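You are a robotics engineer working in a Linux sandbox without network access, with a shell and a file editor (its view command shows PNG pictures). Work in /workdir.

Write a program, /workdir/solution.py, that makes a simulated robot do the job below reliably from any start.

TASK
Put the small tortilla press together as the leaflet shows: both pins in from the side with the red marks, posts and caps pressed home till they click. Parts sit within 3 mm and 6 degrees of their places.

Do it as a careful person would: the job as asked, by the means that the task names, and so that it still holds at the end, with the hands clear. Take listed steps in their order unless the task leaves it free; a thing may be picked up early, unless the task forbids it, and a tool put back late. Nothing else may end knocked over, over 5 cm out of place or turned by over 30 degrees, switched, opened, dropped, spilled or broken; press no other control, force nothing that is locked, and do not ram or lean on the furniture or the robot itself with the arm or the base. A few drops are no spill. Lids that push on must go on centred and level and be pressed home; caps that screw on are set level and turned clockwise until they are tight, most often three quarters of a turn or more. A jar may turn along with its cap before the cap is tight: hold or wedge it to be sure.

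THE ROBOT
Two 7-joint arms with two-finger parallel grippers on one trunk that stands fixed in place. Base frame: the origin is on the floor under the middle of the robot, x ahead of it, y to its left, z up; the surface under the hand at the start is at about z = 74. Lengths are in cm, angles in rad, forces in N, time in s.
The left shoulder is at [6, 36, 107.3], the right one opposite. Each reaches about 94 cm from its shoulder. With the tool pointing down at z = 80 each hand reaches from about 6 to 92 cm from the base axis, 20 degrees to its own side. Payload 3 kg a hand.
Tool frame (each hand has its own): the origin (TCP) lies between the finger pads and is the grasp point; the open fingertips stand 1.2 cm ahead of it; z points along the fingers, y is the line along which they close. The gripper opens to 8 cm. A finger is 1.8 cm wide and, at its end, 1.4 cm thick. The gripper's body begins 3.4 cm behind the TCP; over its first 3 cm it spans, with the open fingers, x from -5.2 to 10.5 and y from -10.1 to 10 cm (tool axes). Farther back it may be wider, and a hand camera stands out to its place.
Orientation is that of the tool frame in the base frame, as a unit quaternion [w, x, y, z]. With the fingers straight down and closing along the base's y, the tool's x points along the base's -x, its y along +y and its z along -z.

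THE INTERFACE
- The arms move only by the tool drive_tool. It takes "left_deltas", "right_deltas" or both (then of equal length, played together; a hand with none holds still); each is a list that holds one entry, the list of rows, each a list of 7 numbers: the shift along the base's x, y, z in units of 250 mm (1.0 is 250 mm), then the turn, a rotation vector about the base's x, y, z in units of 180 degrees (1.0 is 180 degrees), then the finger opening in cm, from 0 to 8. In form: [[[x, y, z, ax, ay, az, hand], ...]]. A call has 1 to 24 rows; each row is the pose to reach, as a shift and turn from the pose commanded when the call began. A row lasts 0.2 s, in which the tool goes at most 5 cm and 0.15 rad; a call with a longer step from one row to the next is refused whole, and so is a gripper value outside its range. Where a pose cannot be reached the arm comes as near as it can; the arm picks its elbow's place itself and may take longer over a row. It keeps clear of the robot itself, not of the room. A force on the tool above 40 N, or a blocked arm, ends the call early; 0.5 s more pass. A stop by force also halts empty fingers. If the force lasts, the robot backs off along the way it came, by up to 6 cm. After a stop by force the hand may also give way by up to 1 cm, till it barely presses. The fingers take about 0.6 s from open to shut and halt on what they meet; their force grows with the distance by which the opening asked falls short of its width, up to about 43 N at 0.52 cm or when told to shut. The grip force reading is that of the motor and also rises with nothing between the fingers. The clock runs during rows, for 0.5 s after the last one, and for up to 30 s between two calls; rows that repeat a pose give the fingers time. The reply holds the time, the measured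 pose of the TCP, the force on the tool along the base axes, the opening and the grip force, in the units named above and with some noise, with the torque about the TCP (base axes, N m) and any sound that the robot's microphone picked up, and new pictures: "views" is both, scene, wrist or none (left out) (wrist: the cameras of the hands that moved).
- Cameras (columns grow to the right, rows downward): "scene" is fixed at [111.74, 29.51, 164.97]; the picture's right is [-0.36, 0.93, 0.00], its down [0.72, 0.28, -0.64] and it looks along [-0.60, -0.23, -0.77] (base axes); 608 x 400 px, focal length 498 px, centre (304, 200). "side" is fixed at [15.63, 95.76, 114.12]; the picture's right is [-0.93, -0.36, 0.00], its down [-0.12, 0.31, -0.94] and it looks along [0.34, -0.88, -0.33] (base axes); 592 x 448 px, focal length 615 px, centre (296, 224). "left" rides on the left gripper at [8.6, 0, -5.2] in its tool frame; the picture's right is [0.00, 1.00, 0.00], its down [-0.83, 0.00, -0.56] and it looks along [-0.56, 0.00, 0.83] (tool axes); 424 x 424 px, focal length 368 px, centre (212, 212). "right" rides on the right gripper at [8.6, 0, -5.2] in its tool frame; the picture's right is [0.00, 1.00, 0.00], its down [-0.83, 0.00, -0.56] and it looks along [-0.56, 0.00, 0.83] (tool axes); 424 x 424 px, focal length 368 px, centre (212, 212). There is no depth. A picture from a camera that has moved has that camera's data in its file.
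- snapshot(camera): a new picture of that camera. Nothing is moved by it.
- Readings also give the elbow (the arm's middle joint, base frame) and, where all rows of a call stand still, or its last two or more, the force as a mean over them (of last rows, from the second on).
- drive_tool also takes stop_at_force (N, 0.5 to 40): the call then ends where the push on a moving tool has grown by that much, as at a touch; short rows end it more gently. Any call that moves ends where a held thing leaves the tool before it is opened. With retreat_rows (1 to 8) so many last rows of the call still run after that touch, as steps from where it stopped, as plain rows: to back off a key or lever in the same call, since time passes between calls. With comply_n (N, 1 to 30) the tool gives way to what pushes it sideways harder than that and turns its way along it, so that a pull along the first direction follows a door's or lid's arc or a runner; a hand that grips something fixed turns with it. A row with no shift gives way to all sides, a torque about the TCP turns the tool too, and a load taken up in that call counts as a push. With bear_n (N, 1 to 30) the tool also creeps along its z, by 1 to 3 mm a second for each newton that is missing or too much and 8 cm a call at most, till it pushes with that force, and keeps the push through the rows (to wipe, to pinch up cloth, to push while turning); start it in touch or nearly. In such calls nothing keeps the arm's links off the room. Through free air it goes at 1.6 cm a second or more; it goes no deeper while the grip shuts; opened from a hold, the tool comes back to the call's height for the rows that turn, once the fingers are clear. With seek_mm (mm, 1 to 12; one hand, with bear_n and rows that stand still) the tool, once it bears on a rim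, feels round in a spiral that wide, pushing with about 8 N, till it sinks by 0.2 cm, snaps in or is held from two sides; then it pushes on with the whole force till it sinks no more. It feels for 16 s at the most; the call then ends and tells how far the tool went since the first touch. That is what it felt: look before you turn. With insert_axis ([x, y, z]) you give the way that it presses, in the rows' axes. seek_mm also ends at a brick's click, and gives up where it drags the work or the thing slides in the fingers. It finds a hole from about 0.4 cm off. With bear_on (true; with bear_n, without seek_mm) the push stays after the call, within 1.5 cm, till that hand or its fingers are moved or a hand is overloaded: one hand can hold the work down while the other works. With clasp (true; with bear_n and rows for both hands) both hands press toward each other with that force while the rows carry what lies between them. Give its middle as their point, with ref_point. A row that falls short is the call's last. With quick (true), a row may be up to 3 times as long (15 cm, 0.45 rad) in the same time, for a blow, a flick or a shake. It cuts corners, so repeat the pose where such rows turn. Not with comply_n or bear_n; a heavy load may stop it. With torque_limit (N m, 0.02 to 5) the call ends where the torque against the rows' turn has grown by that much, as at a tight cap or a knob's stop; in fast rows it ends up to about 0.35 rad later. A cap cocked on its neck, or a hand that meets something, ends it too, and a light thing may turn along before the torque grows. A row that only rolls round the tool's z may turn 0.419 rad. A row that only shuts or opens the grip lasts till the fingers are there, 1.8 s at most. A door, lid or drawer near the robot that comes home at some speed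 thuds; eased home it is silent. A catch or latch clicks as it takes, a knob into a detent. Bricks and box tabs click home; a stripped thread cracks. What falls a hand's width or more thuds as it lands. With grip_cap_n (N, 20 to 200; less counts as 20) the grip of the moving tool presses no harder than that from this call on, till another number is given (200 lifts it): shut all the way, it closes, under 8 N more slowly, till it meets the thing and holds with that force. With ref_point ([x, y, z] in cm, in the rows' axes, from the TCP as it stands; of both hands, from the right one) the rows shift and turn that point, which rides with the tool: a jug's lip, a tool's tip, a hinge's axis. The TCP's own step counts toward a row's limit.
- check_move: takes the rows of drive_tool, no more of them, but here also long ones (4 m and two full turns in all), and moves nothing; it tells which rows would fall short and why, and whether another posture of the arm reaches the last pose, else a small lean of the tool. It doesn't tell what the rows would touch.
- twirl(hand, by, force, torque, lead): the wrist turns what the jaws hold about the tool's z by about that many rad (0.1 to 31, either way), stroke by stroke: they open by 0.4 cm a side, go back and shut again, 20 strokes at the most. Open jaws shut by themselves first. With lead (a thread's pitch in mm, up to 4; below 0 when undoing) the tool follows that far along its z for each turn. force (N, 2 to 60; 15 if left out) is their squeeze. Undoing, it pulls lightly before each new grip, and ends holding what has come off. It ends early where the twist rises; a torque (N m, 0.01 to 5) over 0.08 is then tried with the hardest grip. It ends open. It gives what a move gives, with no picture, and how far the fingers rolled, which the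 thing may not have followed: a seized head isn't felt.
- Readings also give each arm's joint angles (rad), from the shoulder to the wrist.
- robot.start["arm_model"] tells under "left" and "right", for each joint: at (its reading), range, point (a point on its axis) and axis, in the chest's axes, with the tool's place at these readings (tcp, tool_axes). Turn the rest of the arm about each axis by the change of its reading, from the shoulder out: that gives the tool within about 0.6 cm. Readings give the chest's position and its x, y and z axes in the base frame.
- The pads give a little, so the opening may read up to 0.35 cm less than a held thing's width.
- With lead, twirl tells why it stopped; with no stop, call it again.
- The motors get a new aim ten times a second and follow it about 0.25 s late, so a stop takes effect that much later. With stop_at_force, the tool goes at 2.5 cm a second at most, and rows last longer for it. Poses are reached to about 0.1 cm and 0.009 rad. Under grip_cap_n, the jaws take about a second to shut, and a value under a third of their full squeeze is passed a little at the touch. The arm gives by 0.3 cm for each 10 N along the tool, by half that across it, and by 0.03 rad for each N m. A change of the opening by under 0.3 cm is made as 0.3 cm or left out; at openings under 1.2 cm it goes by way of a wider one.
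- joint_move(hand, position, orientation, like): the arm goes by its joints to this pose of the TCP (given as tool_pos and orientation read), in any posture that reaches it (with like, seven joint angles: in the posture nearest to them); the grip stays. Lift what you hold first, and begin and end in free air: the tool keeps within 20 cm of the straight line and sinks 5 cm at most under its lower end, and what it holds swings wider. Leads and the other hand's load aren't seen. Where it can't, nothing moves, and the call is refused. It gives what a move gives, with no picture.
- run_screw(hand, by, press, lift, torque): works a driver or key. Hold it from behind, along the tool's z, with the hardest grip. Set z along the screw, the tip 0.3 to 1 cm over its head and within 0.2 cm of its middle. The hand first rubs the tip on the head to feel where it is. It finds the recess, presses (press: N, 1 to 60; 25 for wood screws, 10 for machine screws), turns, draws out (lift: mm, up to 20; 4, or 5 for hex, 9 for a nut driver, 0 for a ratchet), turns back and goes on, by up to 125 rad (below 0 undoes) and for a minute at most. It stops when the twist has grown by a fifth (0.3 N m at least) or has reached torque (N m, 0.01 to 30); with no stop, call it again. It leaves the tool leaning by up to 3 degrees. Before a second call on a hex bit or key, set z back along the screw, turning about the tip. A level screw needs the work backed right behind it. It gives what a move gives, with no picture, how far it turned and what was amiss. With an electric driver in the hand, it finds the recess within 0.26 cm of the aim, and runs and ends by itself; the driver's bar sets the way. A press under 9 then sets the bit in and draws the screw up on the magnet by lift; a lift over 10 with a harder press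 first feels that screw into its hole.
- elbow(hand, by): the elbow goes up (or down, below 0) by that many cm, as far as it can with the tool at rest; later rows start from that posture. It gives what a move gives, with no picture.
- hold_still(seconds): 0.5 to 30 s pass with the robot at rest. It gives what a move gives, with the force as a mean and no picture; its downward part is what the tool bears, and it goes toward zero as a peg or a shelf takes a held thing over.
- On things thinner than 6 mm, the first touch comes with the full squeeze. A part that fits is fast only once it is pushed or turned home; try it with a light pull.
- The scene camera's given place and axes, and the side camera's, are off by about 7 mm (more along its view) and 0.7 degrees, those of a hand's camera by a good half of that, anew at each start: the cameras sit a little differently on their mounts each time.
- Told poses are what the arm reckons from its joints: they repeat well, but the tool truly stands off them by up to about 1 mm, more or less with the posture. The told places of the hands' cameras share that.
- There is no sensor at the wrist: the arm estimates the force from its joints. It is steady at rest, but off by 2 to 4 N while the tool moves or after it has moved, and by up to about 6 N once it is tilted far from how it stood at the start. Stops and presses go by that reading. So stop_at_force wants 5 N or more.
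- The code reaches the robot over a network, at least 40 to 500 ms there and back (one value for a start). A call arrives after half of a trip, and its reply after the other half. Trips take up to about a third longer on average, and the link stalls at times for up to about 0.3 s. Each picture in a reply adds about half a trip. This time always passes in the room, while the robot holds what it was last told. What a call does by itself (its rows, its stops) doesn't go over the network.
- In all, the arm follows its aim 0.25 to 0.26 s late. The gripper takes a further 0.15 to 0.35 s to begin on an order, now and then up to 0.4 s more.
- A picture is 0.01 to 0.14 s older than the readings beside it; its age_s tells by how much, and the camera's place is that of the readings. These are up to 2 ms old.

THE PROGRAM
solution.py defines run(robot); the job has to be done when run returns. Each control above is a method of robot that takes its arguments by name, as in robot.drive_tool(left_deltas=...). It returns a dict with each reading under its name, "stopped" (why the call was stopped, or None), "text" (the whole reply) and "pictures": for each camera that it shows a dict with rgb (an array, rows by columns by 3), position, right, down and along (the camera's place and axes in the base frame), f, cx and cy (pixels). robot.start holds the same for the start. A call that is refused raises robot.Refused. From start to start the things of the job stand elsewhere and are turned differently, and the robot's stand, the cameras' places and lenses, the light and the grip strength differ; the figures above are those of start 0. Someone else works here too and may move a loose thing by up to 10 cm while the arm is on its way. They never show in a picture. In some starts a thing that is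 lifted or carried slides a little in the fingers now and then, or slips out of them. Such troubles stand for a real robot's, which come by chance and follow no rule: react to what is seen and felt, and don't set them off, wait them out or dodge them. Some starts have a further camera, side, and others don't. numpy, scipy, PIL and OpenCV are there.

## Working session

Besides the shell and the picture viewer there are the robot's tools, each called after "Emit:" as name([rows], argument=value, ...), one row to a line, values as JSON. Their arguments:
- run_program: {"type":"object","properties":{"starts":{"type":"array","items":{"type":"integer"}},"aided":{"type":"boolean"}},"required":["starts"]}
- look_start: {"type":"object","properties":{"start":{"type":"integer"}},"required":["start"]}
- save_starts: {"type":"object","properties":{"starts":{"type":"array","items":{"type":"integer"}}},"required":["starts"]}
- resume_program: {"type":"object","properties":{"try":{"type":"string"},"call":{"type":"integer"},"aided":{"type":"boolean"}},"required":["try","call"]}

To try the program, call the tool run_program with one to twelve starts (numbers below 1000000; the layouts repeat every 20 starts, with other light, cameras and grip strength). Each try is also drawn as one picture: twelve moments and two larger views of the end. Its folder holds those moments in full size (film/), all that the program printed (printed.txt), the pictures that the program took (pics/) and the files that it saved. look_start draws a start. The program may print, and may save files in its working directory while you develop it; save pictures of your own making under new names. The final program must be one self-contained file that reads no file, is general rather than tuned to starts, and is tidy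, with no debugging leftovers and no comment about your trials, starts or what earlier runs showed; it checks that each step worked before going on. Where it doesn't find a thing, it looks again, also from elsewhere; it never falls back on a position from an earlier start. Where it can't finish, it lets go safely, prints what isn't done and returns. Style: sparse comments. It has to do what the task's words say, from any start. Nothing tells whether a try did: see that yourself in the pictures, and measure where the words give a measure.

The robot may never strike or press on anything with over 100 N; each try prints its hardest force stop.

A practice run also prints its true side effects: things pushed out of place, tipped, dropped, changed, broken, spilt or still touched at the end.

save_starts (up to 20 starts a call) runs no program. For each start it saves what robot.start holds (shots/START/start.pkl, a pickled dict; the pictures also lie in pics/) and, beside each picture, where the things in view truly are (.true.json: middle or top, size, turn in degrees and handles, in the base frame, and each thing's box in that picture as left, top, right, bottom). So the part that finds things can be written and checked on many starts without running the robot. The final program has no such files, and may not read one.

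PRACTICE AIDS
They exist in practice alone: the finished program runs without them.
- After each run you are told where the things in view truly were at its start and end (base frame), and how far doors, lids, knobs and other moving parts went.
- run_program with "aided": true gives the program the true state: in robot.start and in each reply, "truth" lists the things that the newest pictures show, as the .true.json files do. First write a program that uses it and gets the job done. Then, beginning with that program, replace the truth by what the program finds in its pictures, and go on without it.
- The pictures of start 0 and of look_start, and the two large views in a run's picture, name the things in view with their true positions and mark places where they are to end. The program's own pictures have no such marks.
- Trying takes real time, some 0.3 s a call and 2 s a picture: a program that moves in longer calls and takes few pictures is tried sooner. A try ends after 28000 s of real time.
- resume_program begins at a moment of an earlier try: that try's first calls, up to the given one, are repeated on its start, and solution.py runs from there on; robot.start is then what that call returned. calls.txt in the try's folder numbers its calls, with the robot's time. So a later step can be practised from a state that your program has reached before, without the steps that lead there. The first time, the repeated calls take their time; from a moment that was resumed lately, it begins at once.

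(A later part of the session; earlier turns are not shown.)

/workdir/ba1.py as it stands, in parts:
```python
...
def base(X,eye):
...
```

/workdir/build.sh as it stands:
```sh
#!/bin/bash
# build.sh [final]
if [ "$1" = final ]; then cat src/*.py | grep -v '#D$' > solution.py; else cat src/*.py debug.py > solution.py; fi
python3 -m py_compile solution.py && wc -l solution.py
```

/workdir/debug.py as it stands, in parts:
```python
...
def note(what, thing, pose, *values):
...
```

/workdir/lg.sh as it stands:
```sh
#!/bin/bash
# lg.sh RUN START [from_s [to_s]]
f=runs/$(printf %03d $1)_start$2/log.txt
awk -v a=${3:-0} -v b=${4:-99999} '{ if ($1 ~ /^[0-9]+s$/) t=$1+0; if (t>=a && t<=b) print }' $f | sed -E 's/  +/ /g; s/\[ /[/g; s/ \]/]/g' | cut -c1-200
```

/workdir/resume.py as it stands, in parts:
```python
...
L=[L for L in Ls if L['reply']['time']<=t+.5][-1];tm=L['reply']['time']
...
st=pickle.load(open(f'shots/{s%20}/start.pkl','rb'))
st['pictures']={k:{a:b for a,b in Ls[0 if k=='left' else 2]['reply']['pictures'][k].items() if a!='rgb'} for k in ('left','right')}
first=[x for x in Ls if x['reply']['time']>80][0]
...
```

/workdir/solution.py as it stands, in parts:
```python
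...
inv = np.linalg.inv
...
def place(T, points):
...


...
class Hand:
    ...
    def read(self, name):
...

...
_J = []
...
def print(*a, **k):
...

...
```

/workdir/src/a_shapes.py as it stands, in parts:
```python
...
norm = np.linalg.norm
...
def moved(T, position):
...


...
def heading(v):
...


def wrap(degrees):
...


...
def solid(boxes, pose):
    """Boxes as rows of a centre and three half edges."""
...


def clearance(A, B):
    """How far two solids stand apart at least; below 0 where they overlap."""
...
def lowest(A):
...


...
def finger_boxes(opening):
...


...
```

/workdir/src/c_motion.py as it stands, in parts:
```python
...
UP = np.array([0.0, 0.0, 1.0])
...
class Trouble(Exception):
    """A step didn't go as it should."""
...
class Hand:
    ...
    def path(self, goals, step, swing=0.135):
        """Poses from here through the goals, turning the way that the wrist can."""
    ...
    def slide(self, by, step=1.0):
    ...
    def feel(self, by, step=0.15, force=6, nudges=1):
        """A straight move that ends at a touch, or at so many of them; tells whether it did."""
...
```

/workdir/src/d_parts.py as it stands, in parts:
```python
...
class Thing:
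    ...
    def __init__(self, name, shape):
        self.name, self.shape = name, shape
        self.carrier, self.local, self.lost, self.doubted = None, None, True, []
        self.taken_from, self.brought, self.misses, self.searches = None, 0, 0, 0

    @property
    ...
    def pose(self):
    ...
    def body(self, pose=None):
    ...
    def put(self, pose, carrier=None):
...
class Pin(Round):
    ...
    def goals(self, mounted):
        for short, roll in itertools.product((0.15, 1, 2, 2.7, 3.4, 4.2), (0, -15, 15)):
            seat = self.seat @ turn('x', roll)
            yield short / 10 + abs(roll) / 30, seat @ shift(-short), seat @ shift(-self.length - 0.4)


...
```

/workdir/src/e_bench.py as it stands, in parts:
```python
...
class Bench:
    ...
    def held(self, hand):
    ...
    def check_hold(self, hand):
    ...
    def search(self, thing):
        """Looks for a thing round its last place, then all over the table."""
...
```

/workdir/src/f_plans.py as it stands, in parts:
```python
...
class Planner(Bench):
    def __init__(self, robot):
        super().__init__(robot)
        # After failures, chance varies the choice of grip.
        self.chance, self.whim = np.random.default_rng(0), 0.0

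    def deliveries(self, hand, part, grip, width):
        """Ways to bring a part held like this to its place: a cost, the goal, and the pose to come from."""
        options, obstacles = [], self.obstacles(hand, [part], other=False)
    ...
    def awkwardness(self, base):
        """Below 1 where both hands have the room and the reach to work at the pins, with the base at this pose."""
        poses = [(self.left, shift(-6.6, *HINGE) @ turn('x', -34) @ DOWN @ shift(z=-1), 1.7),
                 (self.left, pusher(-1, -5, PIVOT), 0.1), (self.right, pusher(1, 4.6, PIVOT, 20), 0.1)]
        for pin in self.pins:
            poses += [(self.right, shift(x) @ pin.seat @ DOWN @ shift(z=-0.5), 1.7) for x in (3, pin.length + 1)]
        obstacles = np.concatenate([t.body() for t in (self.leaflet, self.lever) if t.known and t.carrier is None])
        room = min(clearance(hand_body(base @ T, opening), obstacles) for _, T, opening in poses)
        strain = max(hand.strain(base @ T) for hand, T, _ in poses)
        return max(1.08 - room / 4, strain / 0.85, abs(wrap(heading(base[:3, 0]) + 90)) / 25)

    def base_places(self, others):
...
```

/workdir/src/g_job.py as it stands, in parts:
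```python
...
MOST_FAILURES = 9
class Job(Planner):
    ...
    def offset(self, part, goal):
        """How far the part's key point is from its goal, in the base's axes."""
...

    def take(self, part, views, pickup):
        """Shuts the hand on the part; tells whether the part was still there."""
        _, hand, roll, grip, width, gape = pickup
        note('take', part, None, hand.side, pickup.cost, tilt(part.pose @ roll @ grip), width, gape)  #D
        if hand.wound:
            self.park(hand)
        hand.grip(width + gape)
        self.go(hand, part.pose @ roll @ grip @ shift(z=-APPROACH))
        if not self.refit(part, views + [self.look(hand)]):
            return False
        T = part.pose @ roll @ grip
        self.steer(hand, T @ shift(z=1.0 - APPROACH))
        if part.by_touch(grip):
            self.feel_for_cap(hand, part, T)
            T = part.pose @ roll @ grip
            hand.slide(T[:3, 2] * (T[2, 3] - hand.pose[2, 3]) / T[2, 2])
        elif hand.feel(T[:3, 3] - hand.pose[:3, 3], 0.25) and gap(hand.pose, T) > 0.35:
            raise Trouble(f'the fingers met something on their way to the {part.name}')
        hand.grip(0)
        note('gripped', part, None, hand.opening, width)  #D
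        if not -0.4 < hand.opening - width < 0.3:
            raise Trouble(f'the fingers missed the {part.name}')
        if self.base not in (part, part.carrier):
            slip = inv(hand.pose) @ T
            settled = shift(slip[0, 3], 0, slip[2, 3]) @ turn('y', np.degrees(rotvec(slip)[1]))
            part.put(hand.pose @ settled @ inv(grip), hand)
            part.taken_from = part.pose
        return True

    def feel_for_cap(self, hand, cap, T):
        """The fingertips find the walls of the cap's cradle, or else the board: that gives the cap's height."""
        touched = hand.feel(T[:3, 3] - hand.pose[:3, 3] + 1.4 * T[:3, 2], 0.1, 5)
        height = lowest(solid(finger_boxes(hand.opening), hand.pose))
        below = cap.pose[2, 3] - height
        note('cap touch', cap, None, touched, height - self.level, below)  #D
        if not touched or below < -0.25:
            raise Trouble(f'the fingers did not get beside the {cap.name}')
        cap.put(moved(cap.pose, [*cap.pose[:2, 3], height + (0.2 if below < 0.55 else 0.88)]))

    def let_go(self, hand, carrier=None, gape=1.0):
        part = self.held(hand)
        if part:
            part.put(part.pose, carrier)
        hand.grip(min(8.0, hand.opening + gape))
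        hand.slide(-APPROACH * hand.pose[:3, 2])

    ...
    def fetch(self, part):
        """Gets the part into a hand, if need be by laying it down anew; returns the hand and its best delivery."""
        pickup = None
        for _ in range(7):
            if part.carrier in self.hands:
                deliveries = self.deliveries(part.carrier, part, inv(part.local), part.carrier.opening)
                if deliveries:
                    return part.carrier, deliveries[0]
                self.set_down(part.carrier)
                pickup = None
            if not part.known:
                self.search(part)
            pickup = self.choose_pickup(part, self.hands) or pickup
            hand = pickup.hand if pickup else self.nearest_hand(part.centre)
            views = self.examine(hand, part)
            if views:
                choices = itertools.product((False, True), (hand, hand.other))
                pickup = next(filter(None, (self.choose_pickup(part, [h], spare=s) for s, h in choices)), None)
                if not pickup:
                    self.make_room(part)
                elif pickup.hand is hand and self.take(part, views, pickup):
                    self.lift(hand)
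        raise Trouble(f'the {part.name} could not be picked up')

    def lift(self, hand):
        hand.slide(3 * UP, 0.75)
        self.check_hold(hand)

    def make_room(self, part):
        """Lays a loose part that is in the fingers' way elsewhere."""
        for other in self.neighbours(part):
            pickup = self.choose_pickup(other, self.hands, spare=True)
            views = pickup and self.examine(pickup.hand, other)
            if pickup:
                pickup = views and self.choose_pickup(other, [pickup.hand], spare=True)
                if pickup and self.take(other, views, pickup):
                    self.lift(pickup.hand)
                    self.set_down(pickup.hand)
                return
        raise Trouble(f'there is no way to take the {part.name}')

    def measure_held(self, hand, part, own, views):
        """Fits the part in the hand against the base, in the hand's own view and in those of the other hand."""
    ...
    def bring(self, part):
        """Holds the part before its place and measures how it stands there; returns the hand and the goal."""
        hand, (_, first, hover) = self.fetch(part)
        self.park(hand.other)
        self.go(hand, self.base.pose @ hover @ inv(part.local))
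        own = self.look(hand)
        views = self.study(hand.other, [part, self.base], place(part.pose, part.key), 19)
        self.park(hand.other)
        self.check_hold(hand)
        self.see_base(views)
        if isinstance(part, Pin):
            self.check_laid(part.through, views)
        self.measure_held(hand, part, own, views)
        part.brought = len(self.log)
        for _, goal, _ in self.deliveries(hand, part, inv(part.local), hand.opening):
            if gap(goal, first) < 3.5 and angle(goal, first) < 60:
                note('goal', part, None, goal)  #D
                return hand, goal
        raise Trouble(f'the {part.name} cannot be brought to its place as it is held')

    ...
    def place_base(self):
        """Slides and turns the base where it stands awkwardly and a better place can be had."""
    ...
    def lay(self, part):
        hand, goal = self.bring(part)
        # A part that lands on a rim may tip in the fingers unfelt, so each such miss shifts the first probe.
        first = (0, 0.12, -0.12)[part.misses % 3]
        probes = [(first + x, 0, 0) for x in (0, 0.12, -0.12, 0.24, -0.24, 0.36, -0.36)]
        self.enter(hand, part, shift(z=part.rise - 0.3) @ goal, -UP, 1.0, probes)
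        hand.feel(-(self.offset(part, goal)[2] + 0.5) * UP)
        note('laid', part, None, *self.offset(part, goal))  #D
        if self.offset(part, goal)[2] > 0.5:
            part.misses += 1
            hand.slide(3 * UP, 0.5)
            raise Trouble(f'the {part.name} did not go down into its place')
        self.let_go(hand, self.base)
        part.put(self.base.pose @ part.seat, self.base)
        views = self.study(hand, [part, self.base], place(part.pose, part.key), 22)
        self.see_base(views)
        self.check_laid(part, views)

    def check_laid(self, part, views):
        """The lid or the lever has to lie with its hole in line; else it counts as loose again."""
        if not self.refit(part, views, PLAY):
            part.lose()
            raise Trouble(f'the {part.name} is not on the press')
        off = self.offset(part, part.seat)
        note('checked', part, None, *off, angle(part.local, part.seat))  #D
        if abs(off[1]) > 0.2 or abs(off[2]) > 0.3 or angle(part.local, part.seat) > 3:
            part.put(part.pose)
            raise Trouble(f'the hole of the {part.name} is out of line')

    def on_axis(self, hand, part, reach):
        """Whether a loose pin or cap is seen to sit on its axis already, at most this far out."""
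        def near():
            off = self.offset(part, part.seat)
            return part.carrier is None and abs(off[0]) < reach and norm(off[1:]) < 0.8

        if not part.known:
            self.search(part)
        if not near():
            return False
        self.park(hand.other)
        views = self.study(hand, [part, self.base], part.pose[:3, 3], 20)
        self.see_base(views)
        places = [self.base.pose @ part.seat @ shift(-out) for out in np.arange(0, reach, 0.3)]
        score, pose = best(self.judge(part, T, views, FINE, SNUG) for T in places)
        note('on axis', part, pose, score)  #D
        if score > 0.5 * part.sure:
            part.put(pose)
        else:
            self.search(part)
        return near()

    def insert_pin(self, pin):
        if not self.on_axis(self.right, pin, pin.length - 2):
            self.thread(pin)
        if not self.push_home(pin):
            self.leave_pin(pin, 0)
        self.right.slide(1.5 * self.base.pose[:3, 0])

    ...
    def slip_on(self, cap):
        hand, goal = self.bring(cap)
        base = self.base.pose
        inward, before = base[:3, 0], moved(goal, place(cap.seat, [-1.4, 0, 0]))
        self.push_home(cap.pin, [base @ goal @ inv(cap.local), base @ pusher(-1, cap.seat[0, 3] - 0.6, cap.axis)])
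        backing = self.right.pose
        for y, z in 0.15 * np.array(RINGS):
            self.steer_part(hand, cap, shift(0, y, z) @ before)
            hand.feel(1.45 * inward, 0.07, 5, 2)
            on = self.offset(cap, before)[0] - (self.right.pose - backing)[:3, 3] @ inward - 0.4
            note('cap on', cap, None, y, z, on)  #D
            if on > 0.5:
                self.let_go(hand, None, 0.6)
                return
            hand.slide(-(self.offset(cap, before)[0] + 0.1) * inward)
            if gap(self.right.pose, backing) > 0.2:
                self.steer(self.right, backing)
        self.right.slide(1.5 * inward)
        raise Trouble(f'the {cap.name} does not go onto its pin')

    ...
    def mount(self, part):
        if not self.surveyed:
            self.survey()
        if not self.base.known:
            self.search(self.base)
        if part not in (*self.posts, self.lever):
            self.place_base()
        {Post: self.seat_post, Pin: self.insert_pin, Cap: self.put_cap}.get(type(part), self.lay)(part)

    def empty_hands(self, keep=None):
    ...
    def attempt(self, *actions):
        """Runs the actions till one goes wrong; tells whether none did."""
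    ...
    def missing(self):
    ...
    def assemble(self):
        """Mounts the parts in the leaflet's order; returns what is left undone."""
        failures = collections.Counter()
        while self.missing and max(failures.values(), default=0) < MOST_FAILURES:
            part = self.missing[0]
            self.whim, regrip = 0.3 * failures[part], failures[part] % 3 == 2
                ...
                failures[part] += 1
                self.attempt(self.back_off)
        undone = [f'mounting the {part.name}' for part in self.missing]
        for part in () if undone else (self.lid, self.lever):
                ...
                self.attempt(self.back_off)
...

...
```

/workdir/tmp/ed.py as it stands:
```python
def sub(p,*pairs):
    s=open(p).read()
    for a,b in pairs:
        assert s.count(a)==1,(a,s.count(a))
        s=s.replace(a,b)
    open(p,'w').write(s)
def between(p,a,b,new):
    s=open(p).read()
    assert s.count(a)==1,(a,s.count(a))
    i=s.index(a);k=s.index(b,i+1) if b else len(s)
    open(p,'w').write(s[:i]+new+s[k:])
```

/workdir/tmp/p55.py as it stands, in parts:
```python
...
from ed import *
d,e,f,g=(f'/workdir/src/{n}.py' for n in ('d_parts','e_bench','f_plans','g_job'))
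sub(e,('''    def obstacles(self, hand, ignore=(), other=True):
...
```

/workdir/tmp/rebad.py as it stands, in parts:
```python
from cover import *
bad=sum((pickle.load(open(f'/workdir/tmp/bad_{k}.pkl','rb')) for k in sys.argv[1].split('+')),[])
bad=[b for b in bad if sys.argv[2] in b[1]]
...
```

```bash
cd /workdir && grep -B8 -A8 "did not get beside" runs/055_start64/log.txt | grep -v ' check ' | sed -E 's/  +/ /g' | cut -c1-170; echo; grep -B12 -A16 "out of line" runs/055_start52/log.txt | grep -v ' check '| sed -E 's/  +/ /g' | cut -c1-170; grep -h "checked lever" runs/03[046]*/log.txt runs/055*/log.txt | awk '{printf "%s,%s,%s,%s  ", $4,$5,$6,$7}'
```

```text
695s home long pin True -0.14 0 
709s study long pin's cap 2 78 0.02 0.02 0.03 
709s find long pin's cap @[60.14 22.29 76.37] -91 0.58 0.48 23 ERR [ 0.04 -0.01 -0.03] tilt 90
709s face long pin's cap 0 -0.19 
709s take long pin's cap left 1.18 2.67 1.70 0.80 
717s unwind left [-0.52 -0.41 -0.02 2.61 -0.01 0.95 -0.52] 
723s refit long pin's cap @[60.11 22.29 76.4 ] -91 0.63 0.73 ERR [ 0.01 -0.01 0. ] tilt 90
729s cap touch long pin's cap True 1.87 -0.77 
>> Trouble: the fingers did not get beside the long pin's cap.
743s study long pin's cap 2 67 0.02 0.02 0.03 
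743s find long pin's cap @[60.13 22.25 76.39] -91 0.70 0.55 23 ERR [ 0.03 -0.05 -0.01] tilt 90
743s face long pin's cap 0 -0.18 
743s take long pin's cap left 1.30 0.37 1.70 0.80 
750s refit long pin's cap @[60.12 22.24 76.39] -91 0.72 0.76 ERR [ 0.02 -0.06 -0.01] tilt 90
758s cap touch long pin's cap True 0.92 0.17 
760s gripped long pin's cap 1.67 1.70 
774s study long pin's cap 2 5 0.04 0.06 0.06 

817s see base @[40.73 11.27 77.91] -91 0.74 0.75 0.02 ERR [ 0.03 -0.03 0.01] tilt 0
817s refit lever @[43.58 11.32 82.61] -91 0.84 0.77 ERR [-0.02 0.02 0.01] tilt 180
817s checked lever -0.08 0.05 0.00 1.06 
831s study short pin 2 56 0.02 0.02 0.02 
831s find short pin @[ 38.28 -15.42 76.19] 90 0.63 0.27 23 ERR [-0.01 -0.02 -0.02] tilt 90
831s take short pin right 0.57 0.24 1.72 1.80 
841s refit short pin @[ 38.29 -15.42 76.18] 90 0.61 0.62 ERR [-0.01 -0.02 -0.02] tilt 90
846s gripped short pin 1.70 1.72 
866s study short pin 2 4 0.07 0.04 0.08 
870s see base @[40.78 11.24 78.01] -91 0.61 0.66 0.08 ERR [ 0.08 -0.06 0.11] tilt 0
870s refit lever @[43.82 11.29 82.8 ] -91 0.77 0.78 ERR [ 0.22 -0.01 0.2 ] tilt 180
870s checked lever -0.06 0.24 0.05 0.30 
>> Trouble: the hole of the lever is out of line.
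871s set down short pin @[52.46 -5.05 76.17] 90 [52.44 -8.10 76.17 | 0.0 -0.0 89.8] 0.20 ERR [20.86 -7.25 -6.43] tilt 90
898s study lever 2 66 0.04 0.02 0.03 
898s find lever @[43.7 11.38 82.7 ] -91 0.91 0.31 31 ERR [0.1 0.08 0.1 ] tilt 180
898s face lever 0 -0.20 
898s take lever left 0.14 2.20 2.20 1.80 
909s refit lever @[43.7 11.37 82.69] -91 0.76 0.63 ERR [0.1 0.07 0.09] tilt 180
915s gripped lever 2.18 2.20 
932s study lever 2 2 0.06 0.06 0.05 
936s see base @[40.7 11.24 77.99] -91 0.70 0.71 0.05 ERR [ 0. -0.06 0.09] tilt 0
936s held lever @[43.49 11.23 86.02] -90 0.88 72 [0.12 0.01 0.09 | 0.1 0.0 -0.2] ERR [-0.01 0.03 0.02] tilt 180
-0.03,-0.00,0.01,0.34  -0.04,0.01,-0.03,1.82  -0.01,0.02,-0.01,0.52  -0.00,0.04,0.04,0.76  -0.08,0.01,-0.05,0.41  -0.10,-0.02,-0.03,2.30  -0.08,0.13,-0.03,0.34  -0.15,0.11,0.00,1.33  -0.01,0.09,0.02,1.05  -0.02,0.09,0.01,1.94  0.01,-0.06,-0.03,0.90  0.00,-0.05,-0.02,1.73  0.02,0.00,0.00,1.24  0.03,-0.01,-0.03,1.26  -0.03,-0.00,-0.03,1.10  -0.12,-0.03,0.22,1.15  -0.04,0.04,-0.03,0.17  -0.01,0.03,-0.01,0.88  -0.04,0.04,0.00,1.24  -0.09,0.02,-0.07,1.70  0.02,-0.01,-0.02,0.63  -0.02,-0.07,0.05,0.89  0.05,-0.07,-0.01,0.46  0.11,-0.09,-0.08,1.53  0.02,-0.02,0.03,0.22  0.03,-0.00,-0.00,1.47  0.05,0.07,-0.05,1.07  -0.01,-0.00,-0.03,1.10  -0.07,0.05,-0.04,1.32  -0.08,0.11,0.03,1.15  -0.00,0.07,-0.03,1.06  -0.04,0.06,-0.07,1.88  -0.02,0.05,-0.03,0.65  -0.03,0.05,-0.01,1.67  0.05,-0.02,-0.02,1.37  0.06,-0.05,0.01,2.05  -0.03,-0.03,-0.02,1.41  -0.05,0.01,0.04,1.28  -0.00,-0.03,0.01,0.57  -0.05,-0.07,0.02,1.21  0.05,0.08,-0.05,0.59  0.05,0.08,0.00,1.64  -0.02,0.08,-0.06,1.02  -0.05,0.01,-0.01,0.68  0.04,-0.05,-0.06,0.74  0.01,-0.02,-0.09,1.73  -0.01,0.03,-0.02,1.13  -0.07,0.01,-0.01,1.47  0.06,0.06,-0.02,1.13  0.05,0.04,0.02,1.55  -0.05,0.02,-0.03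,0.95  -0.04,0.03,-0.03,0.60  -0.03,0.04,-0.18,1.54  0.08,0.04,-0.02,1.34  -0.04,0.05,-0.00,0.23  -0.08,0.04,0.02,1.76  0.10,0.02,0.02,0.68  0.09,-0.01,0.02,1.55  -0.07,-0.02,0.00,1.08  -0.10,-0.01,-0.02,1.68  -0.01,0.06,-0.09,0.56  -0.00,0.05,-0.04,1.92  -0.08,0.05,0.00,1.06  -0.06,0.24,0.05,0.30  0.05,0.02,-0.01,1.04  0.03,0.16,0.12,0.44  -0.05,-0.08,0.05,0.48  -0.07,-0.04,0.06,1.95  -0.03,0.06,-0.05,1.07  0.00,-0.01,-0.07,1.41  
```

```bash
cd /workdir && cat > tmp/p56.py <<'E'
import sys; sys.path.insert(0,'/workdir/tmp')
from ed import *
d,e,f,g=(f'/workdir/src/{n}.py' for n in ('d_parts','e_bench','f_plans','g_job'))
sub(d,('''        self.taken_from, self.brought, self.misses, self.searches = None, 0, 0, 0
''','''        self.taken_from, self.brought, self.misses, self.searches, self.failures = None, 0, 0, 0, 0

    @property
    def afresh(self):
        """After repeated failures it is taken anew."""
        return self.failures % 3 == 2
'''),
('''        for short, roll in itertools.product((0.15, 1, 2, 2.7, 3.4, 4.2), (0, -15, 15)):
''','''        shorts = [short for short in (0.15, 1, 2, 2.7, 3.4, 4.2) if short < 0.35 * self.length]
        for short, roll in itertools.product(shorts, (0, -15, 15)):
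'''))
sub(f,('''        self.chance, self.whim = np.random.default_rng(0), 0.0
''','''        self.chance, self.whim = np.random.default_rng(0), 0.0
        # A loose part that the fingers can't get at.
        self.wedged = None
'''),
('''        return max(1.08 - room / 4, strain / 0.85, abs(wrap(heading(base[:3, 0]) + 90)) / 25)
''','''        crowding = 1.5 - clearance(self.base.body(base), self.wedged.body()) / 8 if self.wedged else 0
        return max(1.08 - room / 4, strain / 0.85, abs(wrap(heading(base[:3, 0]) + 90)) / 25, crowding)
'''))
between(g,'    def feel_for_cap','    def let_go','''    def feel_for_cap(self, hand, cap, T):
        """The fingertips find the walls of the cap's cradle, or else the board: that gives the cap's height."""
        for _ in range(2):
            touched = hand.feel(T[:3, 3] - hand.pose[:3, 3] + 1.4 * T[:3, 2], 0.1, 5)
            height = lowest(solid(finger_boxes(hand.opening), hand.pose))
            below = cap.pose[2, 3] - height
            note('cap touch', cap, None, touched, height - self.level, below)  #D
            if touched and below > -0.25:
                cap.put(moved(cap.pose, [*cap.pose[:2, 3], height + (0.2 if below < 0.55 else 0.88)]))
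                return
        raise Trouble(f'the fingers did not get beside the {cap.name}')

''')
sub(g,('''        hand.slide(3 * UP, 0.75)
        self.check_hold(hand)
''','''        """Takes the part up or, if it sticks in or on something, out along its axis."""
        part = self.held(hand)
        if isinstance(part, Round) and part.threaded(self.offset(part, part.seat)):
            hand.slide(-(part.length + 0.6 - abs(self.offset(part, part.seat)[0])) * part.pose[:3, 0], 0.4)
        else:
            hand.slide(3 * UP, 0.75)
        self.check_hold(hand)
'''),
('''                return
        raise Trouble(f'there is no way to take the {part.name}')
''','''                return
        self.wedged = part
        raise Trouble(f'there is no way to take the {part.name}')
'''),
('self.check_laid(part.through, views)','self.check_laid(part.through, views, 0.2 if part.failures else 0.35)'),
('self.check_laid(part, views)\n','self.check_laid(part, views, 0.2)\n'),
('def check_laid(self, part, views):','def check_laid(self, part, views, tolerance):'),
('if abs(off[1]) > 0.2 or abs(off[2]) > 0.3 or','if abs(off[1]) > tolerance or abs(off[2]) > tolerance + 0.1 or'),
('if not self.on_axis(self.right, pin, pin.length - 2):','if not self.on_axis(self.right, pin, pin.length - 2) or pin.afresh:'),
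('''        if part not in (*self.posts, self.lever):
            self.place_base()
''','''        if self.wedged or part not in (*self.posts, self.lever):
            self.place_base()
        self.wedged = None
'''))
between(g,'        failures = collections.Counter()','        undone = [','''        while self.missing and all(part.failures < MOST_FAILURES for part in self.parts):
            part = self.missing[0]
            self.whim = 0.3 * part.failures
            if not self.attempt(lambda: self.empty_hands(None if part.afresh else part), lambda: self.mount(part)):
                part.failures += 1
                self.attempt(self.back_off)
''')
# only pins are ever drawn out
sub(g,('''        """Takes the part up or, if it sticks in or on something, out along its axis."""
        part = self.held(hand)
        if isinstance(part, Round) and part.threaded(self.offset(part, part.seat)):
            hand.slide(-(part.length + 0.6 - abs(self.offset(part, part.seat)[0])) * part.pose[:3, 0], 0.4)
''','''        """Takes the part up; a pin that sticks in its hole is drawn out instead."""
        part = self.held(hand)
        if isinstance(part, Pin) and self.in_line(part, part.length):
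            hand.slide((part.length + 0.6 - self.offset(part, part.seat)[0]) * self.base.pose[:3, 0], 0.4)
'''),
('''    def take(self, part, views, pickup):''','''    def in_line(self, part, reach):
        """Whether a pin or a cap lies on its axis, at most this far from home."""
        off = self.offset(part, part.seat)
        return abs(off[0]) < reach and norm(off[1:]) < 0.8

    def take(self, part, views, pickup):'''),
('''        def near():
            off = self.offset(part, part.seat)
            return part.carrier is None and abs(off[0]) < reach and norm(off[1:]) < 0.8

        if not part.known:
            self.search(part)
        if not near():
''','''        if not part.known:
            self.search(part)
        if part.carrier or not self.in_line(part, reach):
'''),
('        return near()\n','        return self.in_line(part, reach)\n'))
E
python3 tmp/p56.py && ./build.sh && python3 resume.py 55 64 1240 'j.pins[1].failures=2'
```

```text
2024 solution.py
2024 solution.py
try 055_start64 call 637 time 1236.4
```

Emit:
resume_program(try="055_start64", call=637, aided=true)

```text
start 64: the program ran to its end; ended at 1628 s after 245 calls; force stops 0; side effects: none; picture: runs/056_start64/film.png
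truly, at the start (base frame, cm): press base middle [57.0, 3.4, 77.7], turned -91.0 degrees; press lid middle [61.7, 38.5, 76.9], turned 131.0 degrees; press lever middle [71.1, -22.1, 76.8], turned 172.0 degrees; long hinge pin middle [59.4, -22.8, 76.2], turned 179.0 degrees; short lever pin middle [52.3, -24.4, 76.2], turned 179.0 degrees; press post middle [47.0, 17.5, 79.2], turned -91.0 degrees; press post middle [46.6, -10.5, 79.2], turned -91.0 degrees; pin cap middle [60.1, 22.3, 76.4], turned -1.0 degrees; pin cap middle [53.1, 22.4, 76.4], turned -1.0 degrees; tortilla press leaflet middle [86.1, 8.9, 87.3], turned -90.0 degrees; grey work board middle [57.8, 3.4, 75.1], turned -91.0 degrees
truly, at the end (base frame, cm): press base middle [52.9, 3.8, 77.7], turned -83.0 degrees; press lid middle [55.2, 4.2, 79.7], turned -83.0 degrees; press lever middle [55.7, 4.2, 82.6], turned 97.0 degrees; long hinge pin middle [62.7, 4.9, 79.0], turned -173.0 degrees; short lever pin middle [44.0, 2.6, 82.6], turned -173.0 degrees; press post middle [43.7, 4.8, 80.3], turned -83.0 degrees; press post middle [44.2, 0.7, 80.3], turned 98.0 degrees; pin cap middle [61.9, 11.0, 79.0], turned 7.0 degrees; pin cap middle [43.4, 6.8, 82.6], turned 7.0 degrees
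Trouble: the short pin's cap does not go onto its pin.
missing []
```

```bash
cd /workdir && ./lg.sh 56 64 | cut -c1-170 | grep -v ' check ' | head -90; python3 resume.py 55 61 1000; ./lg.sh 55 61 930 1030 | cut -c1-170 | grep -v ' check '
```

```text
1252s study short pin 2 70 0.03 0.03 0.03 
1252s see base @[53.01 3.76 77.96] -82 0.65 0.67 0.03 ERR [0.01 -0.04 0.06] tilt 0
1252s on axis short pin @[44.61 -1.12 82.51] 97 0.52 ERR [0.04 0.08 0.02] tilt 87
1267s study short pin 2 67 0.04 0.02 0.04 
1267s find short pin @[44.6 -1.12 82.54] 98 0.70 0.10 23 ERR [0.02 0.08 0.07] tilt 87
1267s take short pin right 0.54 18.31 1.72 1.80 
1276s unwind right [-0.07 -0.46 -0.46 2.61 -0.23 0.97 -0.36] 
1282s refit short pin @[44.59 -1.11 82.54] 98 0.68 0.68 ERR [0.01 0.08 0.07] tilt 87
1287s gripped short pin 1.69 1.72 
1303s study short pin 2 8 0.06 0.05 0.04 
1314s unwind left [0.11 -0.51 -0.62 2.61 -0.35 0.98 -0.26] 
1314s see base @[52.93 3.71 77.94] -82 0.65 0.67 0.06 ERR [-0.07 -0.09 0.04] tilt 0
1314s refit lever @[55.72 4.02 82.6] -82 0.85 0.94 ERR [-0.08 -0.08 -0.] tilt 180
1314s checked lever 0.10 -0.01 -0.03 0.92 
1314s held short pin @[45.3 -6.55 82.51] 97 0.67 54 [0.04 0.03 -0.04 | -0.0 1.1 0.0] ERR [0.03 -0.06 0.] tilt 91
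1314s goal short pin [3.92 -9.80 7.40 | 0.0 0.0 180.0] 
1322s probe short pin 0 0.00 0.00 1.28 -2.20 -3.20 -0.10 
1332s pin in short pin 0.03 0.06 0.09 
1343s home short pin True -0.14 0 
1356s study short pin's cap 2 80 0.02 0.02 0.03 
1356s find short pin's cap @[53.12 22.44 76.34] -90 0.67 0.57 23 ERR [0.02 0.04 -0.06] tilt 90
1356s face short pin's cap 0 -0.19 
1356s take short pin's cap left 0.43 3.50 1.70 0.80 
1362s refit short pin's cap @[53.11 22.41 76.39] -91 0.66 0.73 ERR [0.01 0.01 -0.01] tilt 90
1371s cap touch short pin's cap True 0.92 0.17 
1373s gripped short pin's cap 1.69 1.70 
1388s study short pin's cap 2 3 0.05 0.07 0.06 
1395s unwind right [-0.08 -0.46 -0.45 2.61 -0.23 0.97 -0.34] 
1395s see base @[52.95 3.8 77.95] -82 0.62 0.62 0.03 ERR [-0.05 -0.01 0.05] tilt 0
1395s held short pin's cap @[43.14 8.96 83.67] -82 0.63 54 [0.10 -0.01 -0.03 | 0.0 -0.9 -0.2] ERR [-0.06 0.06 0.07] tilt 91
1395s goal short pin's cap [-4.23 -9.80 7.40 | 0.0 0.0 0.0] 
1408s home short pin True -0.05 22 
1413s cap on short pin's cap 0.00 0.00 0.20 
1418s cap on short pin's cap 0.00 0.15 -0.21 
1423s cap on short pin's cap -0.00 -0.15 0.18 
1429s cap on short pin's cap -0.13 -0.08 0.20 
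1435s cap on short pin's cap 0.13 0.07 -0.23 
1441s cap on short pin's cap -0.13 0.07 -0.18 
1447s cap on short pin's cap 0.13 -0.08 -0.22 
1454s cap on short pin's cap 0.26 0.00 -0.23 
1460s cap on short pin's cap -0.26 0.00 -0.22 
1466s cap on short pin's cap -0.13 0.22 -0.21 
1473s cap on short pin's cap 0.13 -0.22 -0.21 
1480s cap on short pin's cap 0.13 0.22 -0.22 
1487s cap on short pin's cap -0.13 -0.22 -0.20 
1493s cap on short pin's cap 0.00 0.32 -0.20 
1500s cap on short pin's cap -0.00 -0.32 -0.21 
1507s cap on short pin's cap -0.27 -0.16 -0.21 
1514s cap on short pin's cap 0.27 0.16 -0.21 
1520s cap on short pin's cap -0.27 0.16 -0.21 
1527s cap on short pin's cap 0.27 -0.16 -0.22 
>> Trouble: the short pin's cap does not go onto its pin.
1545s study short pin's cap 2 4 0.05 0.07 0.06 
1551s see base @[52.96 3.9 77.97] -83 0.63 0.64 0.03 ERR [0.06 0.1 0.07] tilt 0
1551s held short pin's cap @[43.28 8.97 83.66] -82 0.65 54 [-0.01 0.06 -0.03 | -0.0 0.4 0.0] ERR [-0.02 0.17 0.06] tilt 90
1551s goal short pin's cap [-4.23 -9.80 7.40 | 0.0 0.0 0.0] 
1565s home short pin True 0.05 30 
1571s cap on short pin's cap 0.00 0.00 0.90 
1588s press short pin's cap True 18.91 7 
1593s head short pin's cap [5.89 -9.8 7.78] 
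1610s study lid 2 70 0.02 0.02 0.03 
1610s see base @[52.91 3.75 77.95] -83 0.67 0.69 0.04 ERR [0.01 -0.05 0.05] tilt 0
1610s refit lid @[55.1 4.06 79.99] -83 0.59 0.70 ERR [-0.07 -0.14 0.01] tilt 0
1610s aside lid -0.04 
1619s study lever 2 75 0.02 0.02 0.02 
1619s see base @[52.92 3.75 77.94] -83 0.70 0.72 0.02 ERR [0.02 -0.05 0.04] tilt 0
1619s refit lever @[55.71 4.12 82.62] -83 0.75 0.77 ERR [0.01 -0.08 0.02] tilt 180
1619s aside lever -0.02 
>> missing []
2024 solution.py
try 055_start61 call 536 time 1000.4
935s probe short pin 0 0.00 0.00 1.26 1.20 0.10 -0.80 
944s pin in short pin -0.00 0.05 0.03 
955s home short pin True -0.02 0 
968s study short pin's cap 2 56 0.02 0.02 0.02 
968s find short pin's cap @[42.41 33.64 76.39] -89 0.54 0.44 23 ERR [0.01 0.04 -0.01] tilt 90
968s face short pin's cap 0 -0.20 
968s take short pin's cap left 0.63 0.25 1.70 0.80 
975s refit short pin's cap @[42.39 33.63 76.38] -89 0.65 0.75 ERR [-0.01 0.03 -0.02] tilt 90
983s cap touch short pin's cap True 0.98 0.13 
985s gripped short pin's cap 1.72 1.70 
>> HARNESS drops short pin's cap at [35.2 20. 84.6]
>> Trouble: the short pin's cap slipped out of the left hand.
1005s study short pin's cap 2 25 0.07 0.06 0.14 
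1005s find short pin's cap @[34.03 19.9 76.18] -80 0.58 0.55 27 ERR [0.03 -0. 0.08] tilt 89
1017s study short pin's cap 2 30 0.02 0.02 0.03 
1017s find short pin's cap @[34.02 19.96 76.11] 101 0.52 0.51 23 ERR [0.02 0.06 0.01] tilt 89
1017s face short pin's cap -0.19 0 
>> Trouble: there is no way to take the short pin's cap.
```

```bash
cd /workdir && grep -h "cap on" runs/03[046]*/log.txt runs/055*/log.txt | awk '{printf "%s:%s,%s=%s ", substr($4,1,1),$7,$8,$9}'; echo; grep -h "home short" runs/03[046]*/log.txt runs/055*/log.txt | awk '{print $7}' | sort | uniq -c
python3 - <<'E'
import re
s=open('/workdir/resume.py').read()
s=s.replace("st['pictures']={k:{a:b for a,b in Ls[0 if k=='left' else 2]['reply']['pictures'][k].items() if a!='rgb'} for k in ('left','right')}","st['pictures']={k:{a:b for a,b in [L for L in Ls if L['side']==k][0]['reply']['pictures'][k].items() if a!='rgb'} for k in ('left','right')}")
open('/workdir/resume.py','w').write(s)
E
python3 resume.py 56 64 1390; cat >> solution.py <<'E'
_feel=Hand.feel
def _f(self,by,step=0.15,force=6,nudges=1):
    n=len(self.log);r=_feel(self,by,step,force,nudges)
    if step==0.07:
        j=_J[0];B=inv(j.base.pose)
        for x in self.log[n:]:
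            print('  FEEL',place(B,x['left_tool_pos']),place(B,x['right_tool_pos']),B[:3,:3]@x['left_ft_force'],B[:3,:3]@x['right_ft_force'],x['stopped'] and x['stopped'][:90],[l[:200] for l in x['text'].split('\n') if 'short' in l][:1],x['left_grip_width'])
        _N.append(1)
        if len(_N)==4:
            self.log.append(self.robot.snapshot(camera='left'));self.robot.snapshot(camera='right');self.robot.snapshot(camera='scene');raise SystemExit
    return r
_N=[];Hand.feel=_f
E
```

```text
l:0.00,0.00=0.82 s:0.00,0.00=0.75 l:0.00,0.00=0.88 s:0.00,0.00=0.91 l:0.00,0.00=-0.12 l:0.00,0.15=-0.25 l:-0.00,-0.15=-0.05 l:-0.13,-0.08=-0.12 l:0.13,0.07=-0.09 l:-0.13,0.07=-0.30 l:0.13,-0.08=-0.25 l:0.26,0.00=-0.25 l:-0.26,0.00=-0.26 l:-0.13,0.22=-0.25 l:0.13,-0.22=-0.27 l:0.13,0.22=-0.25 l:-0.13,-0.22=-0.09 l:0.00,0.32=-0.24 l:-0.00,-0.32=-0.26 l:-0.27,-0.16=-0.07 l:0.27,0.16=-0.26 l:-0.27,0.16=-0.26 l:0.27,-0.16=-0.23 l:0.00,0.00=0.69 s:0.00,0.00=0.85 l:0.00,0.00=0.75 s:0.00,0.00=0.78 l:0.00,0.00=0.81 s:0.00,0.00=0.82 l:0.00,0.00=-0.02 l:0.00,0.15=-0.03 l:-0.00,-0.15=-0.04 l:-0.13,-0.08=-0.04 l:0.13,0.07=-0.03 l:-0.13,0.07=-0.06 l:0.13,-0.08=0.96 s:0.00,0.00=-1.07 s:0.00,0.15=-1.07 s:-0.00,-0.15=-1.07 s:-0.13,-0.08=-1.07 s:0.13,0.07=-1.07 s:-0.13,0.07=-1.07 s:0.13,-0.08=-1.07 s:0.26,0.00=-1.07 s:-0.26,0.00=-1.06 s:-0.13,0.22=-1.06 s:0.13,-0.22=-1.06 s:0.13,0.22=-1.06 s:-0.13,-0.22=-1.06 s:0.00,0.32=-1.06 s:-0.00,-0.32=-1.06 s:-0.27,-0.16=-1.06 s:0.27,0.16=-1.06 s:-0.27,0.16=-1.06 s:0.27,-0.16=-1.06 s:0.00,0.00=-1.05 s:0.00,0.15=-1.05 s:-0.00,-0.15=-1.05 s:-0.13,-0.08=-1.05 s:0.13,0.07=-1.05 s:-0.13,0.07=-1.05 s:0.13,-0.08=-1.05 s:0.26,0.00=-1.05 s:-0.26,0.00=-1.05 s:-0.13,0.22=-1.05 s:0.13,-0.22=-1.05 s:0.13,0.22=-1.05 s:-0.13,-0.22=-1.05 s:0.00,0.32=-1.05 s:-0.00,-0.32=-1.05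 s:-0.27,-0.16=-1.05 s:0.27,0.16=-1.05 s:-0.27,0.16=-1.05 s:0.27,-0.16=-1.05 s:0.00,0.00=-0.60 s:0.00,0.15=-0.60 s:-0.00,-0.15=-0.60 s:-0.13,-0.08=-0.60 s:0.13,0.07=-0.60 s:-0.13,0.07=-0.60 s:0.13,-0.08=-0.60 s:0.26,0.00=-0.39 s:-0.26,0.00=-0.43 s:-0.13,0.22=-0.53 s:0.13,-0.22=-0.52 s:0.13,0.22=-0.52 s:-0.13,-0.22=-0.52 s:0.00,0.32=-0.52 s:-0.00,-0.32=-0.52 s:-0.27,-0.16=-0.52 s:0.27,0.16=-0.52 s:-0.27,0.16=-0.52 s:0.27,-0.16=-0.52 s:0.00,0.00=-0.68 s:0.00,0.15=-0.68 s:-0.00,-0.15=-0.68 s:-0.13,-0.08=-0.68 s:0.13,0.07=-0.68 s:-0.13,0.07=-0.68 s:0.13,-0.08=-0.68 s:0.26,0.00=-0.68 s:-0.26,0.00=-0.68 s:-0.13,0.22=-0.68 s:0.13,-0.22=-0.68 s:0.13,0.22=-0.68 s:-0.13,-0.22=-0.68 s:0.00,0.32=-0.68 s:-0.00,-0.32=-0.68 s:-0.27,-0.16=-0.68 s:0.27,0.16=-0.68 s:-0.27,0.16=-0.68 s:0.27,-0.16=-0.68 s:0.00,0.00=-0.69 s:0.00,0.15=-0.69 s:-0.00,-0.15=-0.69 s:-0.13,-0.08=-0.69 s:0.13,0.07=-0.69 s:-0.13,0.07=-0.69 s:0.13,-0.08=-0.69 s:0.26,0.00=-0.69 s:-0.26,0.00=-0.69 s:-0.13,0.22=-0.69 s:0.13,-0.22=-0.69 s:0.13,0.22=-0.69 s:-0.13,-0.22=-0.69 s:0.00,0.32=-0.69 s:-0.00,-0.32=-0.69 s:-0.27,-0.16=-0.69 s:0.27,0.16=-0.69 s:-0.27,0.16=-0.69 s:0.27,-0.16=-0.69 s:0.00,0.00=-0.69 s:0.00,0.15=-0.69 s:-0.00,-0.15=-0.69 s:-0.13,-0.08=-0.69 s:0.13,0.07=-0.69 s:-0.13,0.07=-0.69 s:0.13,-0.08=-0.69 s:0.26,0.00=-0.69 s:-0.26,0.00=-0.69 s:-0.13,0.22=-0.69 s:0.13,-0.22=-0.69 s:0.13,0.22=-0.69 s:-0.13,-0.22=-0.69 s:0.00,0.32=-0.69 s:-0.00,-0.32=-0.69 s:-0.27,-0.16=-0.69 s:0.27,0.16=-0.69 s:-0.27,0.16=-0.69 s:0.27,-0.16=-0.69 s:0.00,0.00=-0.60 s:0.00,0.15=-0.59 s:-0.00,-0.15=-0.59 s:-0.13,-0.08=-0.59 s:0.13,0.07=-0.59 s:-0.13,0.07=-0.59 s:0.13,-0.08=-0.59 s:0.26,0.00=-0.39 s:-0.26,0.00=-0.52 s:-0.13,0.22=-0.52 s:0.13,-0.22=-0.52 s:0.13,0.22=-0.52 s:-0.13,-0.22=-0.52 s:0.00,0.32=-0.52 s:-0.00,-0.32=-0.52 s:-0.27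,-0.16=-0.52 s:0.27,0.16=-0.52 s:-0.27,0.16=-0.51 s:0.27,-0.16=-0.51 s:0.00,0.00=-0.61 s:0.00,0.15=-0.61 s:-0.00,-0.15=-0.61 s:-0.13,-0.08=-0.61 s:0.13,0.07=-0.61 s:-0.13,0.07=-0.61 s:0.13,-0.08=-0.61 s:0.26,0.00=-0.36 s:-0.26,0.00=-0.50 s:-0.13,0.22=-0.42 s:0.13,-0.22=-0.38 s:0.13,0.22=-0.48 s:-0.13,-0.22=-0.48 s:0.00,0.32=-0.48 s:-0.00,-0.32=-0.48 s:-0.27,-0.16=-0.48 s:0.27,0.16=-0.39 s:-0.27,0.16=-0.45 s:0.27,-0.16=-0.34 s:0.00,0.00=-0.91 s:0.00,0.15=-0.91 s:-0.00,-0.15=-0.91 s:-0.13,-0.08=-0.91 s:0.13,0.07=-0.91 s:-0.13,0.07=-0.91 s:0.13,-0.08=-0.91 s:0.26,0.00=-0.91 s:-0.26,0.00=-0.91 s:-0.13,0.22=-0.91 s:0.13,-0.22=-0.90 s:0.13,0.22=-0.90 s:-0.13,-0.22=-0.90 s:0.00,0.32=-0.90 s:-0.00,-0.32=-0.90 s:-0.27,-0.16=-0.90 s:0.27,0.16=-0.90 s:-0.27,0.16=-0.90 s:0.27,-0.16=-0.90 l:0.00,0.00=0.77 s:0.00,0.00=0.82 l:0.00,0.00=0.79 s:0.00,0.00=0.89 l:0.00,0.00=0.90 s:0.00,0.00=0.81 l:0.00,0.00=0.78 s:0.00,0.00=0.81 l:0.00,0.00=0.03 l:0.00,0.15=-0.23 l:-0.00,-0.15=0.12 l:-0.13,-0.08=0.75 s:0.00,0.00=0.81 l:0.00,0.00=0.84 s:0.00,0.00=0.80 l:0.00,0.00=0.75 s:0.00,0.00=0.85 l:0.00,0.00=0.77 s:0.00,0.00=0.75 l:0.00,0.00=0.80 s:0.00,0.00=0.80 l:0.00,0.00=0.87 s:0.00,0.00=-0.15 s:0.00,0.15=-0.19 s:-0.00,-0.15=0.85 l:0.00,0.00=0.84 s:0.00,0.00=0.79 l:0.00,0.00=0.76 s:0.00,0.00=0.78 l:0.00,0.00=0.89 l:0.00,0.00=0.26 l:0.00,0.15=-0.10 l:-0.00,-0.15=0.09 l:-0.13,-0.08=-0.12 l:0.13,0.07=0.67 s:0.00,0.00=0.81 l:0.00,0.00=0.83 s:0.00,0.00=0.91 l:0.00,0.00=0.82 s:0.00,0.00=0.82 l:0.00,0.00=0.76 s:0.00,0.00=0.84 l:0.00,0.00=0.78 s:0.00,0.00=0.87 l:0.00,0.00=0.63 s:0.00,0.00=0.81 l:0.00,0.00=0.78 s:0.00,0.00=0.76 l:0.00,0.00=0.79 s:0.00,0.00=-0.30 s:0.00,0.15=-0.27 s:-0.00,-0.15=0.70 l:0.00,0.00=0.69 s:0.00,0.00=0.81 l:0.00,0.00=0.88 s:0.00,0.00=0.89 l:0.00,0.00=0.88 s:0.00,0.00=0.79 l:0.00,0.00=0.82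 s:0.00,0.00=0.84 l:0.00,0.00=0.81 s:0.00,0.00=0.77 l:0.00,0.00=0.78 l:0.00,0.00=0.74 
     41 0
      1 12
     38 22
      1 38
2024 solution.py
try 056_start64 call 717 time 1388.3
```

Emit:
resume_program(try="056_start64", call=717, aided=true)

```text
start 64: the program ran to its end; ended at 1493 s after 70 calls; force stops 0; side effects: none; picture: runs/057_start64/film.png
truly, at the start (base frame, cm): press base middle [57.0, 3.4, 77.7], turned -91.0 degrees; press lid middle [61.7, 38.5, 76.9], turned 131.0 degrees; press lever middle [71.1, -22.1, 76.8], turned 172.0 degrees; long hinge pin middle [59.4, -22.8, 76.2], turned 179.0 degrees; short lever pin middle [52.3, -24.4, 76.2], turned 179.0 degrees; press post middle [47.0, 17.5, 79.2], turned -91.0 degrees; press post middle [46.6, -10.5, 79.2], turned -91.0 degrees; pin cap middle [60.1, 22.3, 76.4], turned -1.0 degrees; pin cap middle [53.1, 22.4, 76.4], turned -1.0 degrees; tortilla press leaflet middle [86.1, 8.9, 87.3], turned -90.0 degrees; grey work board middle [57.8, 3.4, 75.1], turned -91.0 degrees
truly, at the end (base frame, cm): press base middle [52.9, 4.0, 77.7], turned -84.0 degrees; press lid middle [55.1, 4.3, 79.7], turned -84.0 degrees; press lever middle [55.7, 4.3, 82.6], turned 96.0 degrees; long hinge pin middle [62.6, 4.9, 79.0], turned -174.0 degrees; short lever pin middle [43.9, 2.9, 82.6], turned -173.0 degrees; press post middle [43.7, 5.1, 80.3], turned -84.0 degrees; press post middle [44.2, 0.9, 80.3], turned 97.0 degrees; pin cap middle [62.0, 11.1, 79.0], turned 6.0 degrees; pin cap middle [43.4, 7.0, 82.6], turned 7.0 degrees
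  FEEL [-4.75 -9.86  8.28] [ 5.61 -9.69  7.88] [ 0.81  2.32 -0.5 ] [1.02 0.07 0.4 ] stopped in row 17 (left hand): the force on the tool changed by as much as was asked; the  [] 1.71
  FEEL [-4.67 -9.87  8.29] [ 5.69 -9.7   7.88] [-0.82  2.22  0.6 ] [ 0.84 -0.51  0.2 ] stopped in row 4 (left hand): the force on the tool changed by as much as was asked; the c [] 1.71
missing []
```

```bash
cd /workdir && python3 - <<'E'
import sys; sys.path.insert(0,'/workdir/tmp')
from ed import *
g='/workdir/src/g_job.py'
sub(g,('''            hand.feel(1.45 * inward, 0.07, 5, 2)
            on = self.offset(cap, before)[0] - (self.right.pose - backing)[:3, 3] @ inward - 0.4
            note('cap on', cap, None, y, z, on)  #D
''','''            for _ in range(2):
                hand.feel((1.45 - self.offset(cap, before)[0]) * inward, 0.07, 5, 2)
                on = self.offset(cap, before)[0] - (self.right.pose - backing)[:3, 3] @ inward - 0.4
                note('cap on', cap, None, y, z, on)  #D
                if not 0 < on < 0.5:
                    break
'''))
E
python3 resume.py 55 61 1018
```

```text
2027 solution.py
try 055_start61 call 546 time 1017.4
```

Emit:
resume_program(try="055_start61", call=546, aided=true)

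```text
start 61: the program ran to its end; ended at 1217 s after 125 calls; force stops 0; side effects: none; picture: runs/058_start61/film.png
truly, at the start (base frame, cm): press base middle [47.0, 14.7, 77.7], turned -89.0 degrees; press lid middle [51.1, 51.8, 76.9], turned -3.0 degrees; press lever middle [59.6, -18.3, 76.7], turned -163.0 degrees; long hinge pin middle [50.4, -11.4, 76.2], turned -179.0 degrees; short lever pin middle [43.5, -13.3, 76.2], turned -179.0 degrees; press post middle [36.4, 28.4, 79.2], turned -89.0 degrees; press post middle [37.2, 0.4, 79.2], turned -89.0 degrees; pin cap middle [49.4, 33.7, 76.4], turned 1.0 degrees; pin cap middle [42.4, 33.6, 76.4], turned 1.0 degrees; tortilla press leaflet middle [77.3, 16.5, 87.3], turned -89.0 degrees; grey work board middle [47.8, 14.7, 75.1], turned -89.0 degrees
truly, at the end (base frame, cm): press base middle [44.8, 14.8, 77.7], turned -81.0 degrees; press lid middle [47.0, 15.1, 79.7], turned -81.0 degrees; press lever middle [47.6, 15.2, 82.6], turned -81.0 degrees; long hinge pin middle [54.5, 16.1, 79.0], turned -171.0 degrees; short lever pin middle [36.0, 13.3, 82.6], turned -171.0 degrees; press post middle [35.6, 15.5, 80.3], turned -81.0 degrees; press post middle [36.2, 11.3, 80.3], turned -81.0 degrees; pin cap middle [53.6, 22.2, 79.0], turned 9.0 degrees; pin cap middle [34.0, 19.9, 76.1], turned -168.0 degrees
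Trouble: there is no way to take the short pin's cap.
Trouble: there is no way to take the short pin's cap.
Trouble: there is no way to take the short pin's cap.
Trouble: there is no way to take the short pin's cap.
Trouble: there is no way to take the short pin's cap.
Trouble: there is no way to take the short pin's cap.
Trouble: there is no way to take the short pin's cap.
Trouble: there is no way to take the short pin's cap.
Trouble: there is no way to take the short pin's cap.
missing ["short pin's cap"]
```

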